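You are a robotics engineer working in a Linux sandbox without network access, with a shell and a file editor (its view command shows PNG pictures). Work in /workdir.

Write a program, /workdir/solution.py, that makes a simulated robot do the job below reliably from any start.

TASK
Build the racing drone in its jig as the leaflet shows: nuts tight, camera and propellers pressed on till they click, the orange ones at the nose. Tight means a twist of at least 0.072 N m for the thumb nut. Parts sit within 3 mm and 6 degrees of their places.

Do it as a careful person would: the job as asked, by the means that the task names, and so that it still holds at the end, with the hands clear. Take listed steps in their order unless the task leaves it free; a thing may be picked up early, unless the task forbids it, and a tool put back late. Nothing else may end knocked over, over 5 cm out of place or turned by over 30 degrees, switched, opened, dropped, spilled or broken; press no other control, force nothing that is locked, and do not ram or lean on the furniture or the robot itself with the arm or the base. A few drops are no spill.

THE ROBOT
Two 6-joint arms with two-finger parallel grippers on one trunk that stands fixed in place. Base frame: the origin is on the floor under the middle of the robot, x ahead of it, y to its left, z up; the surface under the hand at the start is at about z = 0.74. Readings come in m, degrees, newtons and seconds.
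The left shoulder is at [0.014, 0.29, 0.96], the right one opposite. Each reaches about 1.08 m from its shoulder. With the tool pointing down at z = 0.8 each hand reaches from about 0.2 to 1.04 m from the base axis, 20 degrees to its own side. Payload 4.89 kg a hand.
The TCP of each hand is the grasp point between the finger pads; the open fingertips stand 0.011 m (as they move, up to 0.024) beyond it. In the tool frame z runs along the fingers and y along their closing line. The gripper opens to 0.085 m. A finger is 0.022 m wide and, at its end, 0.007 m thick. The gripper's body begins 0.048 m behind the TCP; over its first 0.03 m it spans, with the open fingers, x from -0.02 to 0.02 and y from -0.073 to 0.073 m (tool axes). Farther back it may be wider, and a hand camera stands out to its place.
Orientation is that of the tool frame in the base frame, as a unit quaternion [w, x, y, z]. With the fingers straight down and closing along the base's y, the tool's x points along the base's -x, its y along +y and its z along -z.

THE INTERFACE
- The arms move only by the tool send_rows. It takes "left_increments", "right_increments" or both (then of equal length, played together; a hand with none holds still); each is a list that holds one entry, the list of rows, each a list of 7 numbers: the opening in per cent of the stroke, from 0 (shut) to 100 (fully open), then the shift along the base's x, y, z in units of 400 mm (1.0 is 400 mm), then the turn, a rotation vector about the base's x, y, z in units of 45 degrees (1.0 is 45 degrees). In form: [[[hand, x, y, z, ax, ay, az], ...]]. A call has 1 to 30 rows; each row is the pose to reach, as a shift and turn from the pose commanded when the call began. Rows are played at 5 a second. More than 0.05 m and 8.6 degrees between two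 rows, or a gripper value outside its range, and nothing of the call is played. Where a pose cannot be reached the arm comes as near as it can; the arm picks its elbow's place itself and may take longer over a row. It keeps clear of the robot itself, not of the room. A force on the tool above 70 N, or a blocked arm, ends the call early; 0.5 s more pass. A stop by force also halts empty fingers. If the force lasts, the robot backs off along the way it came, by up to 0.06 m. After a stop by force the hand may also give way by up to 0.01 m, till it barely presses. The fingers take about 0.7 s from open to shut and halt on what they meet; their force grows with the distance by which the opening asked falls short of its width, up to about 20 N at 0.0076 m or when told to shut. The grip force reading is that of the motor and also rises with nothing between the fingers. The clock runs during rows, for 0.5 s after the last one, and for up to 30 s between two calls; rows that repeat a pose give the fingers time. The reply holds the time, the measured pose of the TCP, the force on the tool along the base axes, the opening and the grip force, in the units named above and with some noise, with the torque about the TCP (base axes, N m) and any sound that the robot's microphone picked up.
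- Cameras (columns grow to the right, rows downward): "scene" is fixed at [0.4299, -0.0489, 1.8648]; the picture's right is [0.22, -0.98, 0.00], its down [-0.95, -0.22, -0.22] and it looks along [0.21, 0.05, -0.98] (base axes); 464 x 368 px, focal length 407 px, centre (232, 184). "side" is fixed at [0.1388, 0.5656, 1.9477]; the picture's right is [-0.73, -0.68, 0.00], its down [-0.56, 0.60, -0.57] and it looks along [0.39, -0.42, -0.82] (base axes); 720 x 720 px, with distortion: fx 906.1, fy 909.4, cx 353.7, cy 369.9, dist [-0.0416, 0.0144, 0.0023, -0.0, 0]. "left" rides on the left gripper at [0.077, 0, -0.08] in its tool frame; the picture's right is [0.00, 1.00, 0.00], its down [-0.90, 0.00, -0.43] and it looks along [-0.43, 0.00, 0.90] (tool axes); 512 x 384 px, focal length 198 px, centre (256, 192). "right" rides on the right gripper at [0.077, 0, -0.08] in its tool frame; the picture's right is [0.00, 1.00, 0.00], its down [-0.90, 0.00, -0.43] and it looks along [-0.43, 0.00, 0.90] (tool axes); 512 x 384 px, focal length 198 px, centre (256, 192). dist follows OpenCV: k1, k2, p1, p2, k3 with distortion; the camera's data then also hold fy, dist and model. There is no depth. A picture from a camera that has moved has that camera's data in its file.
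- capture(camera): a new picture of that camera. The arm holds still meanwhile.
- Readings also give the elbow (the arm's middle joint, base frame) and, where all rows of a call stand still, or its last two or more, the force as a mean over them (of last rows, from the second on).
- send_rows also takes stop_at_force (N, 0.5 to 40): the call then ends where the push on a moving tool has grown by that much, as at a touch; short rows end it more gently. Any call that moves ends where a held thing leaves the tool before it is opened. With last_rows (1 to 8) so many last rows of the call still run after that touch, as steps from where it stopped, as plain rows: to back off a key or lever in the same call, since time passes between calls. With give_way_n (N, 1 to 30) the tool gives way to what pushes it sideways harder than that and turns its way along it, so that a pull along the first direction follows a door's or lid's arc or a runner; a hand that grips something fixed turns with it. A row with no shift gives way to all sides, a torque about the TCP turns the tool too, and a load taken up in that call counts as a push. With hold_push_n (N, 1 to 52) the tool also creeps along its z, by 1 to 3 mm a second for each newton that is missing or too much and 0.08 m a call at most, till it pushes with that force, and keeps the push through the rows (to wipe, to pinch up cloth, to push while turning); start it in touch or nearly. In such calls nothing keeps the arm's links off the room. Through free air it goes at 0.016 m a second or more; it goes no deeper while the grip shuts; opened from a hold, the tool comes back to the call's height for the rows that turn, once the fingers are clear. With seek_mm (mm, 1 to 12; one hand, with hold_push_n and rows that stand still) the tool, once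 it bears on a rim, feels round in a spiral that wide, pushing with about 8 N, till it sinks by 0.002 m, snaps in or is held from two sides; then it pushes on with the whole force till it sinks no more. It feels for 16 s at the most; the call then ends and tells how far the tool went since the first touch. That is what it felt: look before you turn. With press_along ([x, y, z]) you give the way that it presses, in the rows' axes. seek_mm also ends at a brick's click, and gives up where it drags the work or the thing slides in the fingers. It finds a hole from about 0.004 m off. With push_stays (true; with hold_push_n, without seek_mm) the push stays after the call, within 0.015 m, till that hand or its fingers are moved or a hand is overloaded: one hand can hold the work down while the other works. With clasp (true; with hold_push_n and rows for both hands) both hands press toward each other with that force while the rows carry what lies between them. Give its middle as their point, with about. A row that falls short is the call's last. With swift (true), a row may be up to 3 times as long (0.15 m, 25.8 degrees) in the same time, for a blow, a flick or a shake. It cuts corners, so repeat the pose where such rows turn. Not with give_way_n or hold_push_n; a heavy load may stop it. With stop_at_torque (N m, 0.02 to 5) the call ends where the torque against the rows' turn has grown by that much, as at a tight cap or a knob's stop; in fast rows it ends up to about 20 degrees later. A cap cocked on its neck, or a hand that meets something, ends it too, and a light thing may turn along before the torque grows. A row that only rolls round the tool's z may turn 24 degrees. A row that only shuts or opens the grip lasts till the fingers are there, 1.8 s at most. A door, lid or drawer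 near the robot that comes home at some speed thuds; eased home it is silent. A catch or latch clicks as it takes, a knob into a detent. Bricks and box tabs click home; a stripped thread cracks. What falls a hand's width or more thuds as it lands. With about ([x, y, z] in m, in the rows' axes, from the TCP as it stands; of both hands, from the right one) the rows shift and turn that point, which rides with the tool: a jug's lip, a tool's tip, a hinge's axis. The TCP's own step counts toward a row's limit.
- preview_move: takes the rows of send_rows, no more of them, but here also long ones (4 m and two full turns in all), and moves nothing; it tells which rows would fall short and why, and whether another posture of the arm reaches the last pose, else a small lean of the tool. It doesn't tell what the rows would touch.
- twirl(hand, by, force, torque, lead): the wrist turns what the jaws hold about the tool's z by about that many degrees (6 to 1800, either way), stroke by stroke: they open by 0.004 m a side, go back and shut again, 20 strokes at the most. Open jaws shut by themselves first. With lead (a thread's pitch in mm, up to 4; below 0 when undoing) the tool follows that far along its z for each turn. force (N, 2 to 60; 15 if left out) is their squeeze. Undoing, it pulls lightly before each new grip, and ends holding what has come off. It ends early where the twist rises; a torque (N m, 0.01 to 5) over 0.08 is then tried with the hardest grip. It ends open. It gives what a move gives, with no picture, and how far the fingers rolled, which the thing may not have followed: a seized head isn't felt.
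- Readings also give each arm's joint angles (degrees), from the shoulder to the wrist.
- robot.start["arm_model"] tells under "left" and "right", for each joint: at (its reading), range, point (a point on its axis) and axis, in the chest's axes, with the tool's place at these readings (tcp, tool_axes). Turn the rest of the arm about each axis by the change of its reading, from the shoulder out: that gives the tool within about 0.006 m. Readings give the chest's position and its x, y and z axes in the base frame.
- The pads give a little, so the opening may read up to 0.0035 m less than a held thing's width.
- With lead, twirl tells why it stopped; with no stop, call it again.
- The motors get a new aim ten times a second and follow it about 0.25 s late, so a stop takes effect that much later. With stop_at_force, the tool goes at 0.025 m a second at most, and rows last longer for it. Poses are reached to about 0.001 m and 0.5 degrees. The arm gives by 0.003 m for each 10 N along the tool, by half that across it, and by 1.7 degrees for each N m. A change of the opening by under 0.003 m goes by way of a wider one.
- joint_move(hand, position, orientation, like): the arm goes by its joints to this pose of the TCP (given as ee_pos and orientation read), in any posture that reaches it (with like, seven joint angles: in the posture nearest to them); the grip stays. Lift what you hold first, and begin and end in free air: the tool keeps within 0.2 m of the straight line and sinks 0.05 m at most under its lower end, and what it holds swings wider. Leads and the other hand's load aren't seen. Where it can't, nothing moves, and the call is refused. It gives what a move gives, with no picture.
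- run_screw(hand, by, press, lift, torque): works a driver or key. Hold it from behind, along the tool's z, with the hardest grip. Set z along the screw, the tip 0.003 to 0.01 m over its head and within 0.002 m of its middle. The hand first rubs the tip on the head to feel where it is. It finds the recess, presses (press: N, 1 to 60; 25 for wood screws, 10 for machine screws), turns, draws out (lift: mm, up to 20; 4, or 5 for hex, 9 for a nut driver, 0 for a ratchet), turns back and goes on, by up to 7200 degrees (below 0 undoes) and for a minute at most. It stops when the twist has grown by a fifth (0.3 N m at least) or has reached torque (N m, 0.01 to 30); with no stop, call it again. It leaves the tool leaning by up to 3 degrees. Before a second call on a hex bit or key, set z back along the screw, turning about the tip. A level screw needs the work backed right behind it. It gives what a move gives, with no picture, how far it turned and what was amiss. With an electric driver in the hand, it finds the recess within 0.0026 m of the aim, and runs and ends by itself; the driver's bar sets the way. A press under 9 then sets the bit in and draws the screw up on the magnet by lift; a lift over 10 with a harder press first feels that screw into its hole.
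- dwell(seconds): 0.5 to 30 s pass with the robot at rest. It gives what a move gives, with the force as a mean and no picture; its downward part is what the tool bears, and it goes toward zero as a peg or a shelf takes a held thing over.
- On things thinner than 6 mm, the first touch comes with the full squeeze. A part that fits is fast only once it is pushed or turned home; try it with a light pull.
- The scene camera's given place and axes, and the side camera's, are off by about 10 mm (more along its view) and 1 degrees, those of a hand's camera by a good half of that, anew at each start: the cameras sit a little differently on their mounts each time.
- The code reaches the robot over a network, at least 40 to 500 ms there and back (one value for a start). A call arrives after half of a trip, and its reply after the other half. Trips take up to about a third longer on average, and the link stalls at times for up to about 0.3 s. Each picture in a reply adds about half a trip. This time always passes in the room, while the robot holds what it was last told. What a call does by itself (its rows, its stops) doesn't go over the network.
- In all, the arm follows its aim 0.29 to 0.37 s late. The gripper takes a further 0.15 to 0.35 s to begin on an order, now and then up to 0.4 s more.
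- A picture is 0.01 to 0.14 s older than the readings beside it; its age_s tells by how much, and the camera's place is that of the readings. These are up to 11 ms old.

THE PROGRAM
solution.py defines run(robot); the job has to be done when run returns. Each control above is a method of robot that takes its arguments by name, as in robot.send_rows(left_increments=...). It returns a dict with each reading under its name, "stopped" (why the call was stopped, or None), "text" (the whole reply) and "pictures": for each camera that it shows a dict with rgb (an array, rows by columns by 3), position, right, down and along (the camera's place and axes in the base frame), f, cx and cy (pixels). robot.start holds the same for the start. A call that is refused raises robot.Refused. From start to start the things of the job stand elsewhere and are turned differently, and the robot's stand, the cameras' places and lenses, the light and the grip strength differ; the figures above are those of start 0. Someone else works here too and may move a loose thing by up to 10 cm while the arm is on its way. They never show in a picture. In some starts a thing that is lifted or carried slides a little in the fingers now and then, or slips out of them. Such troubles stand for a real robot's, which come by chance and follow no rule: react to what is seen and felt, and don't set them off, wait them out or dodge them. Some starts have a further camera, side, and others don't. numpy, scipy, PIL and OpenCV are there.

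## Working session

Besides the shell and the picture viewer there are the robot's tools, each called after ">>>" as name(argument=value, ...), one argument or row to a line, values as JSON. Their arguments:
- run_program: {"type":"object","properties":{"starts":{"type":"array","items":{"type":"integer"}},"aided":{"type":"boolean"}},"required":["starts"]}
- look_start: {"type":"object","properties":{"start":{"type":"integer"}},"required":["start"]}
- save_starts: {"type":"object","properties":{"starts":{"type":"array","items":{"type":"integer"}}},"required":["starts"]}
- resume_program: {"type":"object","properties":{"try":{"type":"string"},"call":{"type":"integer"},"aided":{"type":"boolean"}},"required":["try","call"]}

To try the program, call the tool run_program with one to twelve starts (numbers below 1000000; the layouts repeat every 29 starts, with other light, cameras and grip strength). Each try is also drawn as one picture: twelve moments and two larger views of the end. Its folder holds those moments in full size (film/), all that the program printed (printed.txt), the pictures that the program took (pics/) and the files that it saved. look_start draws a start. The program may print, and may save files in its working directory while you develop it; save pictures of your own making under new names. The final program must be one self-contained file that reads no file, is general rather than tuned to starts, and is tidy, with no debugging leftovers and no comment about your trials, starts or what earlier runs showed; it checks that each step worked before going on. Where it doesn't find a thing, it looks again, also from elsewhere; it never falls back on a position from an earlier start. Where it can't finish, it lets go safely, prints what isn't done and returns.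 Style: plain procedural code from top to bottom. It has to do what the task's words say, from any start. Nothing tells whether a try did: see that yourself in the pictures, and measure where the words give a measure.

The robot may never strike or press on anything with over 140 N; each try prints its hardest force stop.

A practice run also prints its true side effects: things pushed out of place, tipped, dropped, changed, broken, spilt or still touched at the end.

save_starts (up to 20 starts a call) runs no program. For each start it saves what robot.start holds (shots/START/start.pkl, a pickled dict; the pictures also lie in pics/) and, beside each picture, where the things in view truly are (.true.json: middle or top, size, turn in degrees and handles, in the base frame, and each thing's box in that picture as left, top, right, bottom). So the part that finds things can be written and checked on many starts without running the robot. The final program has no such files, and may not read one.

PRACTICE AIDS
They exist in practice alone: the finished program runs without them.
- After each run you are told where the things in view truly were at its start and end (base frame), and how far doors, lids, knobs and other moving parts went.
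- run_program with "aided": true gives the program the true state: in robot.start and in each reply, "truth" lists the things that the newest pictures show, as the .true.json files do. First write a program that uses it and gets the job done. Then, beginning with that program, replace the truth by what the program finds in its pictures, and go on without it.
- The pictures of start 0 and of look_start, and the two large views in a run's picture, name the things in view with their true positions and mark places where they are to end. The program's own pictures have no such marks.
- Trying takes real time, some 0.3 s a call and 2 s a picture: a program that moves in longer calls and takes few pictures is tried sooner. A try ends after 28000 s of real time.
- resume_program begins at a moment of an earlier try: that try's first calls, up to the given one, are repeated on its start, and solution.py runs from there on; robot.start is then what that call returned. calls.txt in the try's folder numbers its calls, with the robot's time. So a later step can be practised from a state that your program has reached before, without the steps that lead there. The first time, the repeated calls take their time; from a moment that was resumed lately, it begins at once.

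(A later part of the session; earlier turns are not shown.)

```bash
cd /workdir; cat src/e_tilted.py src/f_plan.py
```

```text
# ---------------------------------------------------------------- a part that lies anyhow

@lru_cache(None)
def patches_of(kind):
    """Patches of equal size on a part, as seen along its axes: their places, the ways they face and their colours."""
    shape = SHAPES[kind]
    low, high = shape["corners"].min(0), shape["corners"].max(0)
    step, patches = np.sqrt((high - low) @ np.roll(high - low, 1) / 220), []
    for normal in np.vstack([np.eye(3), -np.eye(3)]):
        counts = np.where(normal, 1, np.ceil((high - low) / step)).astype(int)
        eye = (low + high) / 2 + 2000 * normal
        rays = unit(low + (np.argwhere(np.ones(counts)) + 0.5) / counts * (high - low) - eye)
        patches += [(eye + depth * ray, normal, colour) for ray, depth, colour in zip(rays, *cast(shape, eye, rays))
                    if np.isfinite(depth)]
    return [np.array(column) for column in zip(*patches)]


def news_in(picture, kind):
    """For each of a part's colours, how much better it explains each pixel than the table or the known things do."""
    expected = np.full(picture["colours"].shape, TABLE, np.uint8)
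    solids = [(apply(thing["frame"], solid["corners"]), solid["colour"])
              for thing in known_things() for solid in SHAPES[thing["kind"]]["solids"]]
    for corners, colour in sorted(solids, key=lambda solid: solid[0][:, 2].max()):
        outline = np.rint(pixels_of(picture, corners).clip(-5000, 5000)).astype(np.int32)
        cv2.fillConvexPoly(expected, cv2.convexHull(outline), int(colour))
    seen, known = picture["colours"], (picture["colours"] == TABLE).astype(np.float32)
    for colour in np.setdiff1d(expected, TABLE):
        known = np.maximum(known, cv2.dilate((expected == colour).astype(np.uint8), disc(5)) * votes_for(colour)[seen])
    news = np.zeros((KNOWN, *seen.shape), np.float32)
    for colour in set(SHAPES[kind]["colours"]):
        votes = votes_for(colour)[seen]
        news[colour] = np.where(votes < 0, np.where(expected == TABLE, votes, -0.3), (votes - known).clip(0))
    return news


def strays_in(picture, kind):
    """The places of patches in a part's main colour that nothing known explains, the largest first."""
    _, seeds, least, most, _ = LOOKS[kind]
    places = blobs_of(picture, news_in(picture, kind)[seeds[0][0]] > 0.6, least / 4, 2 * most)
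    return [place for place in places
            if not picture["backdrop"][cell_of(place)] and not W["bench"][::CELL, ::CELL][cell_of(place)]]


def gains_of(pictures, news, kind, turns, middles):
    """How many patches of news a part explains in each of many poses, less those it contradicts; and how many show."""
    points, normals, colours = patches_of(kind)
    placed = (points - points.mean(0)) @ turns.swapaxes(1, 2) + middles[:, None]
    gains, shown = -np.clip(W["table"] - placed[..., 2], 0, 3).sum(1) / 3, 0
    for picture, maps in zip(pictures, news):
        facing = (np.einsum("nij,ni->nj", turns, unit(lens_at(picture)[:3, 3] - middles)) @ normals.T).clip(0)
        numbers, patches = np.nonzero(facing)
        columns, rows = pixels_of(picture, placed[numbers, patches]).T
        votes = map_coordinates(maps, [colours[patches], rows, columns], order=0) * facing[numbers, patches]
        gains, shown = gains + np.bincount(numbers, votes, len(turns)), shown + facing.sum(1)
    return gains, shown


def best_pose(pictures, news, kind, rest, places):
    """The pose that best explains the news, bred from many that touch some places and lie about as at a rest.
    The news come blurred in several degrees, the finest last."""
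    random, points = np.random.default_rng(0), patches_of(kind)[0]
    offsets, count = points - points.mean(0), len(places)
    levers = np.array([length(np.cross(offsets, axis)).max() for axis in np.eye(3)]).clip(12)
    turns = (Rotation.from_rotvec(random.normal(0, 0.2, (count, 3))).as_matrix()
             @ Rotation.from_rotvec(random.uniform(0, 2 * np.pi, (count, 1)) * UP).as_matrix() @ rest[:3, :3])
    middles = places - np.einsum("nij,nj->ni", turns, random.choice(offsets, count))
    for number, noise in enumerate(np.geomspace(6, 0.5, 15)):
        gains = gains_of(pictures, news[number // 5], kind, turns, middles)[0].reshape(count, -1)
        best = (np.arange(count) * gains.shape[1] + gains.argmax(1))[np.argsort(-gains.max(1))]
        count = int(40 * 0.75 ** number) + 1
        steps = random.normal(0, noise, (count, 24 + 8 * number, 6)) * np.linspace(0, 1, 24 + 8 * number)[:, None]
        best, steps = best[:count].repeat(steps.shape[1]), steps.reshape(-1, 6)
        turns = turns[best] @ Rotation.from_rotvec(1.5 * steps[:, 3:] / levers).as_matrix()
        middles = middles[best] + steps[:, :3]
    return pose(middles[0], turn_of(turns[0])) @ pose(-points.mean(0))


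def rated(pictures, news, kind, frame, askew):
    """A part at about a pose, either askew or resting flat on the floor there, fitted to pictures and rated."""
    if kind in ROUND:
        frame = frame @ flat(0, 0, 0, np.degrees(np.arctan2(-frame[2, 1], -frame[2, 0])))
    part = {"kind": kind, "frame": frame}
    rest, middle = tipped(kind, *spin_and_tilt(part)), middle_of(part)
    if not askew:
        frame = flat(*middle[:2], floor_under(middle), yaw_of(frame @ inverse(rest))) @ rest
    frame, _, met = fit(pictures, SHAPES[kind], frame, (2, 2, 2 * askew, 6 * askew, 6 * askew, 6), spans=(3, 2, 2))
    gain, shown = gains_of(pictures, news, kind, frame[None, :3, :3], apply(frame, patches_of(kind)[0].mean(0))[None])
    part.update(frame=frame, score=min(gain[0] / shown[0], met), awkward=askew or floor_under(middle) > W["table"])
    part["rating"] = (gain[0] / shown[0] + met + np.mean([bore_shown(picture, part) for picture in pictures])
                      + 0.08 * (not askew) + 0.3 * frame[2, :3] @ rest[2, :3])
    part["met"], part["askew"] = met, askew  # dev
    return part


def locate(pictures, kind, near):
    """The part of a kind that pictures from several sides show near a place, however it lies and on whatever."""
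    news = [news_in(picture, kind) for picture in pictures]
    room = np.mgrid[-51:52:3, -51:52:3, 1:85:3].reshape(3, -1).T + np.append(near[:2], W["table"])
    support = sum(map_coordinates(maps.max(0), pixels_of(picture, room).T[::-1], order=0)
                  for picture, maps in zip(pictures, news)).astype(float) ** 6 + 1e-9
    places = np.random.default_rng(0).choice(room, 3000, p=support / support.sum())
    news = [[np.array([cv2.GaussianBlur(image, (0, 0), blur) for image in maps]) for maps in news]
            for blur in (2.5, 1.4, 0.8)]
    frames = [best_pose(pictures, news, kind, rest, places) for rest, _ in rests_of(kind)]
    parts = [rated(pictures, news[-1], kind, frame, askew) for frame in frames for askew in (False, True)]
    W["rated"] = parts  # dev
    return max(parts, key=lambda part: part["rating"])


# ---------------------------------------------------------------- room to work

FIXED, OPENING, TRAVEL_HEIGHT = -1, 9.0, 88.0
MARGINS = ((1.5, np.inf), (3, 22), (6, 8), (11, 2))  # a sideways margin, and the cost of not having it


def draw_relief():
    """Maps the height of all that stands on the table, and which loose part is on top."""
    heights, owners = np.zeros(MAP_SIZE, np.float32), np.full(MAP_SIZE, FIXED, np.int16)
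    things = known_things()
    solids = [(apply(thing["frame"], solid["corners"]), max(number - len(things) + len(W["loose"]), FIXED))
              for number, thing in enumerate(things) for solid in SHAPES[thing["kind"]]["solids"]]
    for corners, owner in sorted(solids, key=lambda solid: solid[0][:, 2].max()):
        outline = cv2.convexHull(np.rint(corners[:, 1::-1] - MAP_CORNER[::-1]).astype(np.int32))
        cv2.fillConvexPoly(heights, outline, corners[:, 2].max() - W["table"])
        cv2.fillConvexPoly(owners, outline, owner)
    owners[W["bench"] > heights] = FIXED
    W.update(heights=np.maximum(heights, W["bench"]), owners=owners, drawn=list(W["loose"]), costs={})


def struck_by(points, margin, part):
    """The owners of all that reaches up to some points, within a sideways margin, but for one part."""
    cells = np.rint(points[:, :2] - MAP_CORNER).astype(int).clip(12, MAP_SIZE - 13)
    (first, left), (last, right) = cells.min(0) - 12, cells.max(0) + 13
    low = points[:, 2] - W["table"] - 0.3 < W["heights"][first:last, left:right].max()
    rows, columns = np.moveaxis(cells[low, None] + np.rint(margin * AROUND).astype(int), -1, 0)
    struck = W["heights"][rows, columns] > points[low, 2:] - W["table"] - 0.3
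    return {owner for owner in np.unique(W["owners"][rows, columns][struck])
            if owner == FIXED or W["drawn"][owner] is not part}


@lru_cache(None)
def hand_points(width):
    """Points on the hand, both shut on a width and opened from it."""
    return np.vstack([skin_of(hand_shape(width + OPENING)), skin_of(shape_of(*hand_shape(width)["solids"][4::4]))])


def overhead(tool, points):
    """The pose above another one, in which points that ride on the tool are at travelling height."""
    return raised(tool, max(0, W["table"] + TRAVEL_HEIGHT - apply(tool, points)[:, 2].min()))


def links_clear(hand, tool):
    """Whether the arm gets its tool to a pose with its links above the bench and the things on it."""
    balls = posture(hand, tool)["balls"] - np.append(MAP_CORNER, W["table"] + 55)
    undersides = np.linspace(balls[:-1], balls[1:], 8).reshape(-1, 3).astype(int)
    return reachable(hand, tool) and all(W["heights"][x - 50:x + 50, y - 50:y + 50].max(initial=0) < z
                                         for x, y, z in undersides if z < TRAVEL_HEIGHT)


def cost_of_pose(hand, tool, width, part):
    """What it costs to have the hand at a pose, and the loose parts that are in the way there."""
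    key = hand, width, id(part), np.rint(tool * 20 + 0.01).astype(int).tobytes()
    if key not in W["costs"]:
        fits = abs(tool[2, 1]) < 0.65 and tool[2, 2] < -0.48  # the fingers roll by 40 and lean by 60 degrees at most
        fits = fits and reachable(hand, raised(tool, TRAVEL_HEIGHT)) and links_clear(hand, tool)
        W["costs"][key] = cost_of_room(apply(tool, hand_points(width)), part) if fits else (np.inf, [])
    return W["costs"][key]


def cost_of_room(points, part):
    for margin, cost in MARGINS:
        owners = struck_by(points, margin, part)
        if owners and cost == np.inf and FIXED not in owners:
            return 150 * len(owners), [W["drawn"][owner] for owner in owners]
        if owners:
            return cost, []
    return 0, []


def crowding(part, frame, margin, height):
    """The loose parts that would touch a part at a pose, higher up than a height."""
    points = apply(raised(frame, height), SKINS[part["kind"]])
    return [W["drawn"][owner] for owner in struck_by(points, 1, part) | struck_by(points, margin, part)
            if owner != FIXED]


def travel(hand, goal, gap=None):
    """Takes a hand up, across and down to a pose, round the leaflets, with the other hand out of its way."""
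    for other in HANDS:
        if other != hand:
            park(other)
    draw_relief()
    load, points = W["load"][hand], hand_points(round(max(W["gap"][hand] - OPENING, 1)))[::3]
    if load:
        points = np.vstack([points, apply(inverse(load["hold"]), SKINS[load["kind"]][::3])])
    ends = [overhead(tool, points) for tool in (W["aim"][hand], goal)]
    for back in (0, 60, 120, 200):
        way = [ends[0], *(pose((-back, 0, 0)) @ end for end in ends if back), ends[1]]
        path = [tool for first, second in zip(way, way[1:]) for tool in line(hand, first, second, 20)]
        if not any(struck_by(apply(raised(tool, -4), points), 3 if back else 8, None)
                   or not reachable(hand, tool) for tool in path[1:-2]):
            break
    else:
        way = ends
    stops = [tool for tool, before in zip(way + [goal], [W["aim"][hand]] + way) if max(apart(tool, before)) > 0.5]
    if stops or gap is not None:
        glide(hand, *stops, gap=gap)
    return apart(W["tool"][hand], goal)[0] < 10


def view(target, distance, yaws=range(-150, 180, 30), pitches=(0, 15, 30, 45)):
    """A picture of a place, from the handiest pose in reach. Gives None where there is no such pose."""
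    draw_relief()
    options = []
    for hand, yaw, pitch in product(HANDS, yaws, pitches):
        tool = view_of(target, yaw, distance, pitch)
        if reachable(hand, tool):
            options.append((cost_of_going(hand, tool) + pitch, hand, tool))
    for _, hand, tool in sorted(options, key=lambda option: option[0]):
        if not struck_by(apply(raised(tool, -10), hand_points(76)), 11, None):
            return look(hand) if travel(hand, tool, 85) else None
    return None


# ---------------------------------------------------------------- choosing a grip

ALL_ROUND, FINE_PITCHES, ROUGH_PITCHES = range(0, 360, 15), (0, 8, 16, -8, -16), range(-60, 61, 12)
GRIPS = {  # the place along the part, the width there, the height of the tips and the hand's yaws
    "arm": [(83, 16, 1.2, (0, 180))],
    "speed controller": [(0, 42, 1.0, (0, 180))],
    "flight controller": [(0, 38, 1.0, (0, 90, 180, 270))],
    "camera": [(0, 18, 10, (0, 180))],
    "standoff": [(0, 12, 20, ALL_ROUND)],
    "top plate": [(0, 36, 3.3, (0, 180)), (0, 40, 3.3, (90, 270))],
    "nut": [(0, 15, 2.5, ALL_ROUND)],
    **dict.fromkeys(PROPELLERS, [(0, 14, 9.5, range(0, 360, 30))]),
}
ROUGH_GRIPS = {"arm": [(125, 26, 11, ALL_ROUND)], "camera": [(-3, 30, 10, ALL_ROUND)]}  # only to shift a part
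RIGHTING = {  # for a part that lies at a tilt: points to pinch, and tilts from which it falls upright when let go
    ("arm", 90): ([(125, 0, 20)], [35]),
    ("speed controller", 180): ([(0, 0, 0)], [70]),
    ("flight controller", 180): ([(0, 0, 0)], [70]),
    ("camera", 90): ([(0, 0, 14)], [22]),
    ("camera", 180): ([(0, 0, 6)], [90]),
    ("standoff", 90): ([(0, 0, 22), (0, 0, 8), (0, 7, 15), (0, -7, 15)], [0, 180]),
    ("nut", 90): ([(0, 0, 13), (0, 0, -3), (0, 7, 5), (0, -7, 5)], [35, 145]),
    **{(kind, 90): ([(0, 0, 21.5)], [35]) for kind in PROPELLERS},
    **{(kind, 180): ([(0, 0, 0)], [60]) for kind in PROPELLERS},
}


@lru_cache(None)
def hold_at(along, width, height, yaw, pitch):
    """The tool's pose in a part's frame. Pitched fingers have their lower corner near the place of the grip."""
    slope = np.radians(pitch)
    ahead = 11 * np.cos(slope) * np.clip(pitch / 25, -0.7, 0.7)
    return (flat(along, 0, 0, yaw) @ pose((ahead, 0, height + 11 * abs(np.sin(slope))), (0, -pitch, 0)) @ DOWN
            @ pose((0, 0, -reach_of_tips(width))))


def cost_of_pitch(pitch):
    return abs(pitch) * (1.2 if pitch > 0 else 1.4)


def pinches(kind, rest, places, yaws, pitches, widest):
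    """Of the ways to pinch a resting part, those in which its widest place between the fingers is well within
    their pads. A place is a cost and a point for the tips."""
    ways = []
    for (cost, x, y, height), yaw, pitch in product(places, yaws, pitches):
        tips = inverse(rest) @ flat(x, y, 0) @ hold_at(0, 14, height, yaw, pitch) @ pose((0, 0, reach_of_tips(14)))
        x, y, z = apply(inverse(tips), SKINS[kind]).T
        inner, outer = (y[(np.abs(x) < 11.3 - margin) & (z < -margin)] for margin in (3, 0))
        if len(inner) and 6 < np.ptp(outer) < min(np.ptp(inner) + 2, widest):
            width, middle = round(np.ptp(outer)), (outer.min() + outer.max()) / 2
            ways.append((cost + cost_of_pitch(pitch), width, tips @ pose((0, middle, -reach_of_tips(width)))))
    return ways


@lru_cache(None)
def holds_on(kind, spin, tilt, manner):
    """The ways to hold a part as it lies: a cost, the width and the tool's pose in the part's frame.
    Fine holds serve to seat it, rough ones to shift it and cramped ones to get it out of a tight place."""
    rest, rough = tipped(kind, spin, tilt), manner == "rough"
    if manner == "cramped":
        skin = apply(rest, SKINS[kind])
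        step = np.clip(np.ptp(skin, axis=0).max() / 9, 3, 8)
        cells = step * np.unique(np.rint((skin - (0, 0, 3)).clip((-99, -99, 0)) / step), axis=0) + (0, 0, 1.2)
        places = np.c_[length((cells - skin.mean(0))[:, :2]) + 2 * cells[:, 2], cells]
        return pinches(kind, rest, places, range(0, 360, 30), (0, 24, -24), 70)
    if tilt:
        places = [(0, *apply(rest, point)[:2], 1.2) for point in RIGHTING[kind, tilt][0] * rough]
        return pinches(kind, rest, places, range(0, 360, 90), ROUGH_PITCHES, max(31, GRIPS[kind][0][1] + 1))
    pitches = ROUGH_PITCHES if rough else (0,) if kind == "nut" else FINE_PITCHES
    return [(cost_of_pitch(pitch) + 15 * number * rough, width, hold_at(along, width, height, yaw, pitch))
            for number, (along, width, height, yaws) in enumerate(GRIPS[kind] + ROUGH_GRIPS.get(kind, []) * rough)
            for yaw in yaws for pitch in pitches]


def cost_of_turning(hand, first, second):
    return abs(unwound_yaw(hand, first) - unwound_yaw(hand, second)) / 25


def cost_of_going(hand, tool):
    wrong_side = max(0, (W["jig"][1, 3] - tool[1, 3]) * SIDE[hand])
    return (cost_of_turning(hand, W["aim"][hand], tool) + (apart(W["aim"][hand], tool)[0] + 5 * wrong_side) / 150
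            + 60 * abs(tool[2, 1]))


def cost_of_failures(part, hold):
    """A part that could not be gripped is tried last, and in another way."""
    return sum(10 + 25 * (apart(hold, failed)[1] < 50) for failed in part.get("failures", []))


def best_move(parts, goals, manner="fine"):
    """The cheapest way to take one of some parts to one of some poses, or None."""
    starts = [(cost + cost_of_going(hand, part["frame"] @ hold) + cost_of_failures(part, hold), part, hand, width, hold)
              for part in parts if manner != "fine" or not part.get("awkward")
              for cost, width, hold in holds_on(part["kind"], *spin_and_tilt(part), manner)
              for hand in HANDS if reachable(hand, part["frame"] @ hold)]
    best = {"cost": np.inf}
    for cost, part, hand, width, hold in sorted(starts, key=lambda start: start[0]):
        if cost >= best["cost"]:
            break
        taking, first = cost_of_pose(hand, part["frame"] @ hold, width, part)
        for goal in goals if cost + taking < best["cost"] else []:
            leaving, second = cost_of_pose(hand, goal @ hold, width, part)
            total = cost + taking + leaving
            if total < best["cost"]:
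                total += cost_of_turning(hand, part["frame"] @ hold, goal @ hold)
            if total < best["cost"]:
                best = {"cost": total, "part": part, "hand": hand, "width": width, "hold": hold, "goal": goal,
                        "rough": manner != "fine", "in the way": first + second}
    return best if "part" in best else None


def free_spots(part):
    """Places on the bare table with room all round for a part, those near the jig first, each in many yaws."""
    empty = W["bare"] & (W["heights"].reshape(-1, CELL, W["bare"].shape[1], CELL).max((1, 3)) == 0)
    room = CELL * cv2.distanceTransform(empty.astype(np.uint8), cv2.DIST_L2, 5)
    places = CELLS[room > length(apply(tipped(part["kind"], 0, 0), SHAPES[part["kind"]]["corners"])[:, :2]).max() + 30]
    handy = (3 * W["jig"][:2, 3] + middle_of(part)[:2]) / 4 - (120, 0)
    spots = []
    while len(places) and len(spots) < 6:
        spots.append(places[length(places - handy).argmin()])
        places = places[length(places - spots[-1]) > 70]
    return [[flat(x, y, W["table"], yaw) for yaw in range(0, 360, 30)] for x, y in spots]


def to_free_spot(part, tilts, next_move_from=bool, manner="rough"):
    """A move that lets go of a part on a free spot at one of some tilts, such that a further move can follow.
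    Unless it is let go on its side or as it lay, the part comes to rest upright."""
    kind, (spin, lying) = part["kind"], spin_and_tilt(part)
    for spots, tilt in product(free_spots(part), tilts):
        held, rest = tipped(kind, spin, tilt), tipped(kind, spin, tilt * (tilt in (90, lying)))
        goals = [spot @ held for spot in spots]
        while move := best_move([part], goals, manner):
            move["rest"] = move["goal"] @ inverse(held) @ rest
            if next_move_from({"kind": kind, "frame": move["rest"]}):
                return move
            goals = without(goals, move["goal"])
    return None


def stand_up(part):
    return to_free_spot(part, RIGHTING[part["kind"], spin_and_tilt(part)[1]][1])


def move_aside(part, seats=None):
    """A move that takes a part to a free spot. One that stands goes where it can be taken to a seat from;
    one that has fallen over is stood up, or else laid where that can be done."""
    lying = spin_and_tilt(part)[1]
    next_move_from = stand_up if lying else lambda placed: not seats or best_move([placed], seats)
    return ((lying and stand_up(part)) or to_free_spot(part, [lying], next_move_from)
            or to_free_spot(part, [lying], next_move_from, "cramped"))
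```

```bash
cd /workdir; sed -n 1,300p src/g_work.py
```

```text
# ---------------------------------------------------------------- picking a part up

def reconsider(pictures, part):
    """Takes a part to lie in another way, if the pictures that show it clearly bear that out better."""
    kind, clear = part["kind"], [picture for picture in pictures if in_clear_view(picture, part)]
    floor, middle, upward = corners_of(part)[:, 2].min() - W["table"], middle_of(part), part["frame"][2, :3]
    for rest, turn in rests_of(kind):
        if clear and rest[2, :3] @ upward < 0.9:
            frame = match(clear[0], SHAPES[kind], [(raised(rest, floor), turn)], middle, 10)[1]
            rival = measure(pictures, {"kind": kind, "frame": frame})
            print("  rival", np.r_[spin_and_tilt(part)], np.array([credit(picture, part) for picture in clear]), np.r_[spin_and_tilt(rival)], np.array([credit(picture, rival) for picture in clear]))  # dev
            if np.mean([credit(picture, rival) - credit(picture, part) for picture in clear]) > 0.05:
                part.update(rival)


def examine(pictures, part):
    """Measures a part from close by. Tells whether it lies as it was thought to."""
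    if not any(part is other for other in W["loose"]):
        return False
    shape, before, middle = SHAPES[part["kind"]], part["frame"], middle_of(part)
    if len(pictures) == 1:
        frames, spread = [turned(before, middle, (0, 0, yaw)) for yaw in ALL_ROUND], 10
    else:
        sight = middle - lens_at(pictures[0])[:3, 3]
        frames, spread = [pose(sight * rise / sight[2]) @ before for rise in (0, -9, -6, -3, 3, 6, 9, 12)], 0
    ways = [likeness(pictures[-1], shape, frame, spread) for frame in frames]
    part["frame"] = best_of((score + 0.1 * (number == 0), frame) for number, (score, frame) in enumerate(ways))[1]
    reconsider(pictures, measure(pictures, part))
    print("  examine", part["kind"], np.round([ways[0][0], max(way[0] for way in ways)], 2), xyz(part["frame"]), round(part["score"], 2), "moved", middle_of(part) - middle, "raw", round(part["raw"], 1))  # dev
    there = part["score"] > 0.3 * max(0.5, *(share_shown(picture, part) for picture in pictures))
    if not there:
        W["loose"] = without(W["loose"], part)
        take_stock(pictures[-1:])
    return there and length(middle_of(part) - middle) < 15 and apart(before, part["frame"])[1] < 20


def inspect(part):
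    """Measures a part anew, from two places close by. Tells whether it lies as it was thought to."""
    pictures, same = [], True
    for pitches in ((0, 15, 30), (30, 45)):
        tag("close " + part["kind"])  # dev
        if picture := view(middle_of(part), 170, pitches=pitches):
            pictures.append(picture)
            same &= examine(pictures, part)
    return same


def track_down(kind, place, guess=None):
    """Seeks a part that may lie anyhow near a place, from three sides, and lists it instead of a guess.
    Tells whether it found one."""
    tag("track " + kind)  # dev
    views = [view(np.append(place[:2], W["table"] + 20), 220, range(yaw - 45, yaw + 46, 15), (15, 30))
             for yaw in (0, 120, -120)]
    pictures, listed = list(filter(None, views)), W["loose"]
    W["loose"] = without(listed, guess)
    part = locate(pictures, kind, place) if len(pictures) > 1 else {"score": 0}
    if len(pictures) > 1: print("  track", _n(), kind, len(pictures), place - W["jig"][:3, 3], "->", middle_of(part) - W["jig"][:3, 3], spin_and_tilt(part), "tilt", round(np.degrees(np.arccos(part["frame"][2, 2].clip(-1, 1)))), "score %.2f met %.2f" % (part["score"], part["met"]), part["askew"], part["awkward"])  # dev
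    if part["score"] > 0.27:
        W["loose"].append({**(guess or {}), **part})
    elif guess and not guess.get("awkward"):
        W["loose"] = listed
    return part["score"] > 0.27


def hunt(kind, *nears):
    """Looks over the bench for one more part of a kind, first round some places. Tells whether it found one."""
    places, listed, tried = CELLS[::45, ::55][W["bare"][::45, ::55]], list(W["loose"]), []
    for place in [*nears, *places[length(places - nears[0][:2]).argsort()]]:
        tag("hunt " + kind)  # dev
        if not (picture := view(np.append(place[:2], W["table"]), 280)):
            continue
        take_stock([picture])
        found = without(of_kind(W["loose"], kind), *listed)
        print("  hunt", _n(), kind, place, [(xyz(part["frame"]), spin_and_tilt(part), part["score"]) for part in found])  # dev
        for part in found if W["dropped"] else []:
            track_down(kind, middle_of(part), part)
        if found:
            return True
        for spot in strays_in(picture, kind)[:2] + [place] * (place is nears[0] and W["dropped"]):
            if all(length((spot - other)[:2]) > 25 for other in tried):
                tried.append(spot)
                if track_down(kind, spot):
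                    return True
    return False


def drawn_back(hand, grip, height):
    """The pose at a height over a grip from which the fingers point at it, or else the one right above it."""
    back = grip @ pose((0, 0, height / grip[2, 2]))
    return back if links_clear(hand, back) else raised(grip, height)


def beside(hand, tool, width, far):
    """A free pose to the near or the far side of another, for a second view of what lies under it."""
    sides = [tool @ pose((0, shift, 0)) for shift in (80, -80)]
    sides.sort(key=lambda side: apart(side, W["aim"][hand])[0], reverse=far)
    return next((side for side in sides if reachable(hand, side)
                 and not struck_by(apply(raised(side, -4), hand_points(width)), 11, None)), tool)


def reach_down(hand, grip, tolerance, wary=False):
    """Lowers the open fingers round a part, if wary by feel all the way. Tells whether they got there."""
    above = pose(16 * (UP - grip[2, 1] * grip[:3, 1])) @ grip
    if not wary:
        glide(hand, above, rest=0)
    touched = glide(hand, *[above] * wary, grip, step=4, stop_at_force=4)["stopped"]
    return not (touched and W["tool"][hand][2, 3] > grip[2, 3] + 1.5) and settle(hand, grip, tolerance)


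def approach(move, attempt):
    """Looks at a part from two places on the way to its grip. Tells whether it lies as it was thought to."""
    part, hand, width, hold = move["part"], move["hand"], move["width"], move["hold"]
    if not is_upright(part) and not inspect(part):
        return False
    above = overhead(drawn_back(hand, part["frame"] @ hold, 50), hand_points(width))
    travel(hand, beside(hand, above, width, attempt % 3 == 2), width + OPENING)
    tag("A " + part["kind"])  # dev
    pictures = [look(hand)]
    take_stock(pictures)
    if not examine(pictures, part):
        return False
    travel(hand, drawn_back(hand, part["frame"] @ hold, 26))
    tag("B " + part["kind"])  # dev
    pictures.append(look(hand))
    return examine(pictures, part)


def pick_up(move, attempt):
    """Grips a part and lifts it. Tells whether the hand holds it."""
    part, hand, width, hold = move["part"], move["hand"], move["width"], move["hold"]
    awkward = bool(part.get("awkward"))
    if awkward:
        travel(hand, overhead(raised(part["frame"] @ hold, 30), hand_points(width)), width + OPENING)
    elif not approach(move, attempt):
        return False
    draw_relief()
    grip = part["frame"] @ hold
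    if cost_of_pose(hand, grip, width, part)[0] > 100:
        print("  no room")  # dev
        return False
    if reach_down(hand, grip, 0.9, awkward):
        squeeze(hand, 0)
        say(hand, "shut")  # dev
        if (0.55 * width if move["rough"] else width - 3) < W["gap"][hand] < width + 3 + 2 * awkward:
            slip = (inverse(grip) @ W["tool"][hand])[:3, 3]
            load = {**part, "hold": hold @ pose(slip * (1, 0, 1)), "width": W["gap"][hand]}
            W["load"][hand], W["loose"] = load, without(W["loose"], part)
            load["seen"] = seen_in_hand(hand, inverse(load["hold"]))[0]
            glide(hand, raised(W["aim"][hand], 50 if awkward else 10), step=5, rest=0)
            return still_holds(hand)
    say(hand, "grip failed")  # dev
    part.setdefault("failures", []).append(hold)
    withdraw(hand, width)
    track_down(part["kind"], middle_of(part), part)
    return False


def seen_in_hand(hand, before):
    """The load's pose in the tool's frame as a new picture shows it, and how many pixels that is from another pose."""
    tag("load " + W["load"][hand]["kind"])  # dev
    picture, shape = look(hand), SHAPES[W["load"][hand]["kind"]]
    tool = tool_at(picture)
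    frame, _, met = fit([picture], shape, tool @ before, (2, 0.5, 2, 1, 4, 4), tool @ PINCH, spans=(7, 5, 3, 2, 2))
    points = edges_of(picture, shape, frame, lens_at(picture), 2)[0]
    shifts = length(pixels_of(picture, apply(frame, points)) - pixels_of(picture, apply(tool @ before, points)))
    change = inverse(PINCH) @ inverse(tool) @ frame @ inverse(before) @ PINCH  # dev
    print("  load", "seen" in W["load"][hand], change[:3, 3], turn_of(change), round(met, 2), "px", np.round(shifts.sum() / max(len(shifts), 1), 2))  # dev
    return inverse(tool) @ frame, shifts.mean() if met > 0.2 and len(shifts) else np.inf


def has_slid(hand):
    """Whether the load no longer sits in the fingers as it was gripped."""
    return seen_in_hand(hand, W["load"][hand]["seen"])[1] > 1.8


def has_load(hand):
    return abs(W["gap"][hand] - W["load"][hand]["width"]) <= 3


def still_holds(hand):
    """Whether a hand has its load. If it has lost it, the part is sought."""
    if has_load(hand):
        return True
    say(hand, "LOST")  # dev
    load, W["load"][hand], W["dropped"] = W["load"][hand], None, True
    squeeze(hand, 30)
    hunt(load["kind"], apply(W["tool"][hand], PINCH[:3, 3]), middle_of(load))
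    return False


# ---------------------------------------------------------------- putting a part down or on

def withdraw(hand, width):
    """Opens the fingers from a width and lifts them clear."""
    squeeze(hand, width + OPENING)
    glide(hand, raised(W["aim"][hand], 10), raised(W["aim"][hand], 40), step=15)


def let_go(hand, frame):
    """Lets go of the load. Gives the part as it should now stand."""
    load, W["load"][hand] = W["load"][hand], None
    withdraw(hand, load["width"])
    return {"kind": load["kind"], "frame": frame, "score": SURE}


def put_down(hand, goal, rest):
    """Lets go of the load on the table, at a pose from which it comes to rest at another one."""
    tool = goal @ W["load"][hand]["hold"]
    travel(hand, raised(tool, 18))
    if still_holds(hand):
        has_slid(hand)  # dev
        lower(hand, [(tool[2, 3] + 6, 3), (tool[2, 3] - 6, 1.5)], 2.5)
        say(hand, f"put down {W['tool'][hand][2, 3] - tool[2, 3]:.1f}")  # dev
        W["loose"].append(let_go(hand, rest))
        tag("left " + W["loose"][-1]["kind"]); look(hand)  # dev


def set_aside(hand):
    """Stands the load on the handiest free spot, or else where it was taken from."""
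    load = W["load"][hand]
    draw_relief()
    spots = free_spots({"kind": load["kind"], "frame": W["tool"][hand] @ inverse(load["hold"])})
    goals = [spot @ tipped(load["kind"], 0, 0) for spot in sum(spots, [])]
    costs = [cost_of_pose(hand, goal @ load["hold"], round(load["width"]), None)[0]
             + cost_of_going(hand, goal @ load["hold"]) for goal in goals]
    goal = goals[np.argmin(costs)] if np.isfinite(costs).any() else load["frame"]
    put_down(hand, goal, goal)


SEATING = {  # heights over the seat: where a part meets its stud or socket, where that guides it, and where it rests
    "arm": (48, 20, 0), "speed controller": (24, 19, 0), "flight controller": (15, 10, 0), "camera": (7.5, 4, 0),
    "standoff": (42, 33, 0), "top plate": (12, 7, 0), "nut": (8.5, 6.5, 3.3),
    **dict.fromkeys(PROPELLERS, (9, 4, 0)),
}
STROKE = 320  # how far the wrist turns a nut at one go


def slip_on(hand, goal):
    """Lowers the load over its studs or into its socket, feeling for them where it bears on a rim.
    Tells whether it has gone onto them."""
    (entry, guided, rest), level = SEATING[W["load"][hand]["kind"]], goal[2, 3]
    settle(hand, raised(goal, entry + 4), 0.4 if entry < 10 else 0.7)
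    say(hand, "settled")  # dev
    if not has_load(hand):
        return False
    touched = lower(hand, [(level + entry - 3, 1), (level + rest + 3, 3), (level + rest - 4, 1)])
    height = W["tool"][hand][2, 3] - level
    say(hand, f"touch {height - rest:.1f} side {W['tool'][hand][:2, 3] - goal[:2, 3]}")  # dev
    for _ in range(3):
        if height < rest + 1.6 or not has_load(hand):
            break
        play(hand, [W["aim"][hand]] * 3, hold_push_n=6, seek_mm=3, press_along=[0, 0, -1])
        before, height = height, W["tool"][hand][2, 3] - level
        say(hand, f"seek {height - rest:.1f} side {W['tool'][hand][:2, 3] - goal[:2, 3]}")  # dev
        if height > before - 1.5:
            break
    return touched and has_load(hand) and rest - 2.5 < height < guided


def clicks(kind):
    return kind == "camera" or kind in PROPELLERS


def press_home(hand):
    """Presses the load down, harder each time, until it clicks. Tells whether it did."""
    for force in (10, 18, 26):
        if "snap" not in W["heard"] and "click" not in W["heard"]:
            lower(hand, [(W["tool"][hand][2, 3] - 5 - force / 3, 1)], force)
            say(hand, f"press {force}")  # dev
    return "snap" in W["heard"] or "click" in W["heard"]


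def run_down(hand, strokes):
    """Turns a nut down its stud with a light grip, for some strokes or until it resists. The tool sinks faster than
    the nut, lest the thread lift the frame. Tells whether the nut is between the fingers."""
    for _ in range(strokes):
        start = W["aim"][hand]
        back = 160 - posture(hand, start)["pan"] * SIDE[hand] - unwound_yaw(hand, start)
        rows = [[gap / 0.85, 0, 0, yaw / STROKE / 400, 0, 0, yaw / 45]
                for gap, first, last in ((20, 0, back), (10.5, back, back - STROKE))
                for yaw in np.linspace(first, last, int(abs(last - first) / 23.9) + 2).tolist()]
        W["aim"][hand] = raised(turned(start, start[:3, 3], (0, 0, back - STROKE)), back / STROKE - 1)
        W["grip"][hand] = rows[-1][0]
        reply = note(W["robot"].send_rows(**{hand + "_increments": [rows]}, stop_at_torque=0.05))
        say(hand, f"stroke {W['tool'][hand][:3, 3]}")  # dev
        if reply["stopped"] or reply[hand + "_torque"][2] > 0.08 or W["gap"][hand] < 12:
            break
    return W["gap"][hand] > 12


def start_nut(hand, goal):
    """Screws a nut on, to within a turn of tight. Tells whether the fingers turned it."""
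    squeeze(hand, 20)
    glide(hand, hand_pose(raised(goal, 1.3)[:3, 3], yaw_and_lean(W["aim"][hand])[0]), rest=1)
    return run_down(hand, 6)


def shows(picture, part):
```

```bash
cd /workdir; sed -n 300,560p src/g_work.py; cat src/x13.py src/z_log.py
```

```text
def shows(picture, part):
    """Whether a picture shows a part where it should be."""
    shape = SHAPES[part["kind"]]
    frame, _, met = fit([picture], shape, part["frame"], (2, 2, 0, 0, 0, 3))
    print("  seated", xyz(inverse(part["frame"]) @ frame), round(met, 2), round(likeness(picture, shape, frame)[0], 2))  # dev
    return max(likeness(picture, shape, frame)[0], met - 0.4) > 0.25 and apart(frame, part["frame"])[0] < 5


def sits(hand, part):
    """Whether a part is seen in its seat, from where the hand is or else from farther up."""
    tag("seated " + part["kind"])  # dev
    if shows(look(hand), part):
        return True
    tag("seated again")  # dev
    picture = view(middle_of(part), 190)
    return picture is not None and shows(picture, part)


def put_on(hand, seat, wary):
    """Puts the load in its seat. Tells whether the part is there. If not, it is a loose part again."""
    kind, goal = W["load"][hand]["kind"], seat @ W["load"][hand]["hold"]
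    hover = raised(goal, SEATING[kind][0] + 9)
    travel(hand, hover)
    if not still_holds(hand):
        return False
    W["heard"] = ""
    if (wary and has_slid(hand)) or not slip_on(hand, goal):
        say(hand, "NOT ON")  # dev
        if still_holds(hand):
            tag("not on"); look(hand)  # dev
            glide(hand, raised(W["aim"][hand], hover[2, 3] - W["aim"][hand][2, 3]), step=3, rest=0)
            set_aside(hand)
        return False
    fast = start_nut(hand, goal) if kind == "nut" else not clicks(kind) or press_home(hand)
    part = let_go(hand, seat)
    if not sits(hand, part) and not (clicks(kind) and fast):
        print("  NOT SEATED")  # dev
        W["dropped"] = True
        hunt(kind, middle_of(part))
        return False
    if kind == "nut" and not fast:
        W["loose"].append({**part, "frame": raised(seat, SEATING[kind][2])})
        return False
    if not fast:
        W["faults"].append(f"the {kind} did not click")
    W["built"].append(part)
    return True


# ---------------------------------------------------------------- straight arms and tight nuts

MOTORS = [flat(0, 0, 0, yaw) @ flat(125, 0, 49.8) for yaw in (45, -45, 135, -135)]
TIGHT = 0.12  # N m


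def motor_in(picture, seat):
    """The pose of the motor that a picture shows at or near a seat, or None."""
    if picture is None:
        return None
    frame, _, met = fit([picture], WINDINGS, seat, (3, 3, 0, 0, 0, 0), spans=(8, 6, 4, 3, 2, 2))
    return frame if met > 0.5 else None


def look_at_drone():
    """The poses of the frame, which has some play in the jig, and of the motors, whose arms have some on the frame."""
    tag("drone")  # dev
    picture = view(apply(W["jig"], (0, 0, 50)), 212, yaw_of(W["jig"]) + np.arange(0, 360, 90), (12,))
    frame, _, met = fit([picture], NUTS, W["jig"], (3, 3, 0, 0, 0, 3)) if picture else (None, None, 0)
    motors = [motor_in(picture, W["jig"] @ seat) for seat in MOTORS]  # dev
    if picture: print("  drone", xyz(inverse(W["jig"]) @ frame)[[0, 1, 3]], round(met, 2), "rel", *(np.round([np.nan if m is None else (inverse(f @ seat) @ m)[1, 3] for m, seat in zip(motors, MOTORS)], 1) for f in (frame, W["jig"])))  # dev
    return frame if met > 0.4 else W["jig"], [motor_in(picture, W["jig"] @ seat) for seat in MOTORS]


def straddle(grips, width):
    """Brings the handiest hand's open fingers round a part of the drone. Gives that hand, or None."""
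    draw_relief()
    options = [(hand, grip) for hand, grip in product(HANDS, grips) if reachable(hand, grip)
               and not struck_by(apply(raised(grip, 16), hand_points(width)), 6, None)]
    for hand, grip in sorted(options, key=lambda option: cost_of_going(*option))[:2]:
        travel(hand, raised(grip, 20), width + OPENING)
        if reach_down(hand, grip, 0.5):
            return hand
        say(hand, "straddle failed")  # dev
        withdraw(hand, width)
    print("NO STRADDLE")  # dev
    return None


def straighten(base=None):
    """Centres between the fingers each motor that is off its place on a base, or else on the frame.
    Gives what a last look at the drone shows."""
    frame, motors = look_at_drone()
    for number, place in enumerate(MOTORS):
        seat = (frame if base is None else base) @ place
        if motors[number] is None or abs((inverse(seat) @ motors[number])[1, 3]) > 1.3:
            hand = straddle([seat @ hold_at(0, 28, -13, yaw, 0) for yaw in (0, 180)], 37)
            if hand:
                squeeze(hand, 27.5)
                say(hand, f"centred {number}")  # dev
                withdraw(hand, 37)
                frame, motors = look_at_drone()
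    return frame, motors


def tighten(seat):
    """Twists a nut tight. Tells whether the twist rose as far as it should."""
    hand, tight = straddle([raised(seat, 1.3) @ hold_at(0, 15, 2.5, yaw, 0) for yaw in ALL_ROUND], 15), False
    if hand and run_down(hand, 8):
        for _ in range(3):
            reply = note(W["robot"].twirl(hand=hand, by=720, force=15, torque=TIGHT, lead=0.5))
            W["aim"][hand] = W["tool"][hand]
            say(hand, "twirl")  # dev
            if reply["stopped"]:
                tight = "torque" in reply["stopped"]
                break
    if hand:
        withdraw(hand, 15)
    return tight


def clamp_frame():
    """Tightens the nuts crosswise. The first two fix the arms, so these are set straight before each of them."""
    for number, (x, y) in enumerate(CORNERS[::2] + CORNERS[1::2]):
        frame = (straighten() if number < 2 else look_at_drone())[0]
        if not any(tighten(frame @ flat(34 * x, 34 * y, 63.7)) for _ in range(2)):
            W["faults"].append("a nut is not tight")
    frame, motors = straighten(W["jig"])
    W["faults"] += ["an arm sits askew" for motor, place in zip(motors, MOTORS)
                    if motor is not None and apart(frame @ place, motor)[0] > 3]


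# ---------------------------------------------------------------- the job

def steps():
    """The leaflet's steps: the kind of part, and the poses that it may have in its seat."""
    jig = W["jig"]
    return ([("arm", [jig @ flat(0, 0, 24.7, yaw)]) for yaw in (-45, 45, -135, 135)]
            + [("speed controller", [jig @ flat(0, 0, 30.3)]), ("flight controller", [jig @ flat(0, 0, 39.5)]),
               ("camera", [jig @ flat(-50.8, 0, 24.8)])]
            + [("standoff", [jig @ flat(34 * x, 34 * y, 30.2, yaw) for yaw in ALL_ROUND]) for x, y in CORNERS]
            + [("top plate", [jig @ flat(0, 0, 60.5, yaw) for yaw in (0, 180)])]
            + [("nut", [jig @ flat(34 * x, 34 * y, 63.7, yaw) for yaw in ALL_ROUND]) for x, y in CORNERS]
            + [("teal propeller" if motor[0, 3] > 0 else "orange propeller",
                [jig @ motor @ flat(0, 0, 0, yaw) for yaw in (0, 180)]) for motor in MOTORS])


def on_motor(seats):
    """A propeller's seats, shifted to where a close look shows its motor."""
    tag("motor")  # dev
    motor = motor_in(view(seats[0][:3, 3], 150), seats[0])
    print("  motor", None if motor is None else (motor - seats[0])[:2, 3])  # dev
    return seats if motor is None else [pose((motor - seats[0])[:3, 3]) @ seat for seat in seats]


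def next_move(kind, seats):
    """The move that seats a part of a kind, or else one that makes way for it; and whether it is the former."""
    draw_relief()
    parts = of_kind(W["loose"], kind)
    move = best_move(parts, seats)
    final = move is not None
    for part in sorted(parts, key=lambda part: len(part.get("failures", []))):
        move = move or move_aside(part, seats)
    for depth in range(3 * (move is not None)):
        part = move["part"]
        others = move["in the way"] + crowding(part, part["frame"], 2, 10) + crowding(part, move["goal"], 5, 0)
        if not depth:
            others += [other for other in without(W["loose"], part) if floor_under(middle_of(other)) > W["table"]]
        clearing = next(filter(None, map(move_aside, others)), None)
        if clearing:
            move, final = clearing, False
    return move, final


def has_landed(kind, seats):
    """Whether a part that was let go of early has found its seat by itself. It then counts as built."""
    for part, seat in product(of_kind(W["loose"], kind), seats):
        seated = {"kind": kind, "frame": seat, "score": SURE}
        if length(middle_of(part) - middle_of(seated)) < 2.5 and apart(part["frame"], seat)[1] < 9:
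            print("  LANDED")  # dev
            W["loose"] = without(W["loose"], part)
            W["built"].append(seated)
            return True
    return False


def install(kind, seats):
    """Brings a part of a kind to its seat. Tells whether it is there."""
    near, misses = W["jig"][:3, 3], 0
    for attempt in range(18):
        if not clicks(kind) and has_landed(kind, seats):
            return True
        move, final = next_move(kind, on_motor(seats) if kind in PROPELLERS else seats)
        if move is None:
            print("NO MOVE", [xyz(part["frame"]) for part in of_kind(W["loose"], kind)])  # dev
            for part in of_kind(W["loose"], kind):
                track_down(kind, middle_of(part), part)
            if next_move(kind, seats)[0] or hunt(kind, near):
                continue
            return False
        hand, near = move["hand"], middle_of(move["part"])
        print("MOVE", move["part"]["kind"], hand, "final" if final else "aside", round(move["cost"]), xyz(move["part"]["frame"]), np.r_[spin_and_tilt(move["part"])], "tool", np.r_[yaw_and_lean(move["part"]["frame"] @ move["hold"])], "->", xyz(move["goal"]), np.r_[yaw_and_lean(move["goal"] @ move["hold"])])  # dev
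        if not pick_up(move, attempt):
            continue
        if not final:
            put_down(hand, move["goal"], move["rest"])
        elif put_on(hand, move["goal"], misses % 3 < 2):
            return True
        near, misses = W["tool"][hand][:3, 3], misses + final
    return False


def prepare():
    """Finds the jig, sights in both cameras and takes stock of the bench."""
    if resumed():  # dev
        return True  # dev
    if not find_jig():
        return False
    round_jig, over_bench = [], []
    for hand in HANDS:
        tag("cal")  # dev
        round_jig += sight_in(hand)
        tag("survey")  # dev
        over_bench += survey(hand)
        park(hand)
    take_stock(over_bench)
    map_bench(over_bench + round_jig)
    print("jig", xyz(W["jig"]), "stock", [(part["kind"], round(float(part["score"]), 2)) for part in W["loose"]])  # dev
    return len(W["sighted"]) == 2


def build():
    """Goes through the leaflet's steps, as far as it can."""
    for kind, seats in steps()[len(W["built"]):]:
        checkpoint()  # dev
        if not install(kind, seats):
            if skip(kind, seats):  # dev
                continue  # dev
            break
        if kind == "nut" and len(of_kind(W["built"], kind)) == len(CORNERS):
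            clamp_frame()
    W["faults"] += [f"{kind} not put on" for kind, _ in steps()[len(W["built"]):]]


def run(robot):
    begin(robot)
    try:
        if prepare():
            build()
        else:
            W["faults"].append("nothing is built, as the jig could not be found and measured")
    except robot.Refused as refusal:
        W["faults"].append(f"all after the first {len(W['built'])} parts, as a move was refused: {refusal}")
    for hand in HANDS:
        W["aim"][hand] = W["tool"][hand]
        if W["load"][hand]:
            set_aside(hand)
    for hand in HANDS:
        park(hand)
    print("Not done: " + "; ".join(W["faults"]) if W["faults"] else "The drone is built.")


import random as _rnd, os as _o
DROP = []
_play, _settle, _put_on = play, settle, put_on
ARMED = [None]
def play(hand, path, gap=None, **options):
    if ARMED[0] != "t" or not W["load"][hand] or options:
        return _play(hand, path, gap, **options)
    over = [n for n, goal in enumerate(path[:-1]) if np.abs(apply(inverse(W["jig"]), goal[:3, 3])[:2]).max() < 120 and n > 1]
    if not over:
        return _play(hand, path, gap, **options)
    k, ARMED[0] = _rnd.choice(over[:max(2, len(over) - 2)]), None
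    if k > 15:
        _play(hand, path[:k - 10], gap); path, k = path[k - 10:], 10
    part, start = path[:k + 3], W["aim"][hand]
    wide = (W["load"][hand]["width"] + 6) / 0.85
    rows = [[W["grip"][hand] if n < k - 1 else wide, *((goal[:3, 3] - start[:3, 3]) / 400).tolist(), *(turn_of(goal @ inverse(start)) / 45).tolist()] for n, goal in enumerate(part)]
    reply = note(W["robot"].send_rows(**{hand + "_increments": [rows]}))
    W["aim"][hand] = W["tool"][hand]; W["grip"][hand] = wide
    print("FORCED travel", W["load"][hand]["kind"], part[k][:3, 3] - W["jig"][:3, 3], _n())
    return reply


def settle(hand, goal, tolerance):
    if ARMED[0] and W["load"][hand]:
        ARMED[0] = None
        squeeze(hand, W["load"][hand]["width"] + 6)
        print("FORCED hover", W["load"][hand]["kind"], _n())
        return False
    return _settle(hand, goal, tolerance)


def put_on(hand, seat, wary):
    ARMED[0] = DROP.pop(0) if DROP else None
    return _put_on(hand, seat, wary)


def build():
    for slot in range(99):
        try: _o.mkdir(f"/workdir/tmp/slots/{slot}"); break
        except FileExistsError: pass
    _rnd.seed(slot)
    plan = PLANS[slot % len(PLANS)]
    print("PLAN", plan)
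    for word in plan.split():
        number = int(word.rstrip("th")); DROP[:] = word[len(str(number)):]
        kind, seats = steps()[number]
        checkpoint()
        ok = install(kind, seats)
        print("RESULT", word, kind, ok, _n())
        if not ok:
            W["faults"].append(word + " failed")
            if number < 4 or 7 <= number <= 11: return
    W["faults"].append(plan)
PLANS = ["0t 1h 2t 3h", "0 1 2t 3t 4t 5t", "0 1 2 3 4h 5h 6h 7h", "0 1 2 3 4t 5t 6t", "0 1 2 3 7t 8h 9t", "0 1 2 3 4 5 7t 8t 9h",
         "0 1 2 3 7 8 9 10 11t 12t", "0 1 2 3 7 8 9 10 11h 12h 13t", "0 1 2 3 16t 17h 18t", "0 1 2 3 7 8 9 10 11tt"]


# ---- development only
import pickle as _pk, time as _tm, traceback as _tb, sys as _sys, os as _os
np.set_printoptions(suppress=True, linewidth=170, precision=2)
class _Log:
    n = 0
    def clear(s): s.n = 0
    def append(s, e):
        name, kw, r = e; s.n += name not in ("tag", "start")
        if isinstance(r, dict) and r.get("pictures"):
            r = dict(r, pictures={k: dict(p, rgb=cv2.imencode(".png", p["rgb"])[1].tobytes()) for k, p in r["pictures"].items()})
        with open("log.pk2", "wb" if name == "start" else "ab") as f: _pk.dump((name, kw, r), f)
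LOG = _Log()
RESUME = None
class _Spy:
    def __init__(s, robot):
        s._r = robot; s.start = robot.start; s.Refused = robot.Refused; LOG.append(("start", {}, robot.start))
    def __getattr__(s, name):
        def call(**kw):
            try:
                t0 = _tm.time(); r = getattr(s._r, name)(**kw); r["real"] = _tm.time() - t0
            except s.Refused as e:
                LOG.append((name, kw, {"refused": str(e)})); raise
            LOG.append((name, kw, r)); return r
        return call
def tag(t): LOG.append(("tag", {}, t))
def xyz(f): return np.r_[f[:3, 3], yaw_of(f)]
def _n(): return LOG.n + W.get("n0", 0)
def extra(r): return [l for l in r["text"].split("\n") if not l.startswith(("left_", "right_", "chest", "clock", "stops so")) and "joints allow" not in l]
def say(hand, t=""):
    r = W["reply"]; e = W["tool"][hand][:3, 3] - W["aim"][hand][:3, 3]
    print(f"  #{_n()} t={r['clock']} r={r.get('real', 0):.0f} {t}: err", e, "F", W["force"][hand], "T", r[hand + "_torque"], "gap", round(W["gap"][hand], 1), *[x.replace("the force on the tool changed by as much as was asked; the commanded pose now lies on the row's line, as far along as the tool got", "FORCE") for x in extra(r)])
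def checkpoint():
    print("CHECKPOINT", _n(), "built", len(W["built"]), "cpu", round(_tm.process_time()))
    keep = {k: v for k, v in W.items() if k not in ("robot", "reply", "heights", "owners", "costs", "drawn")}
    if "bench" in keep: keep["bench"] = keep["bench"][::4, ::4].copy()
    _pk.dump(keep, open(f"ck{_n()}.pkl", "wb"))
def resumed():
    if not RESUME: return False
    W.update(_pk.load(open(RESUME, "rb"))); W["bench"] = np.kron(W["bench"], np.ones((4, 4))).astype(np.float32)
    W["n0"] = int(RESUME.split("ck")[-1][:-4]); note(W["robot"].start)
    return True
_run = run
def run(robot):
    t = _tm.time(); out = _sys.stdout; _sys.stdout = open("out.txt", "w", buffering=1)
    try:
        _run(_Spy(robot))
    except Exception:
        _tb.print_exc(file=_sys.stdout); _tb.print_exc(limit=-2, file=out)
    finally:
        _sys.stdout.close(); _sys.stdout = out
        import resource; print("MB", resource.getrusage(0).ru_maxrss // 1024, "real", round(_tm.time() - t), "cpu", round(_tm.process_time()), "".join(open("out.txt").readlines()[-1:])[:300])
def skip(kind, seats): return False
```

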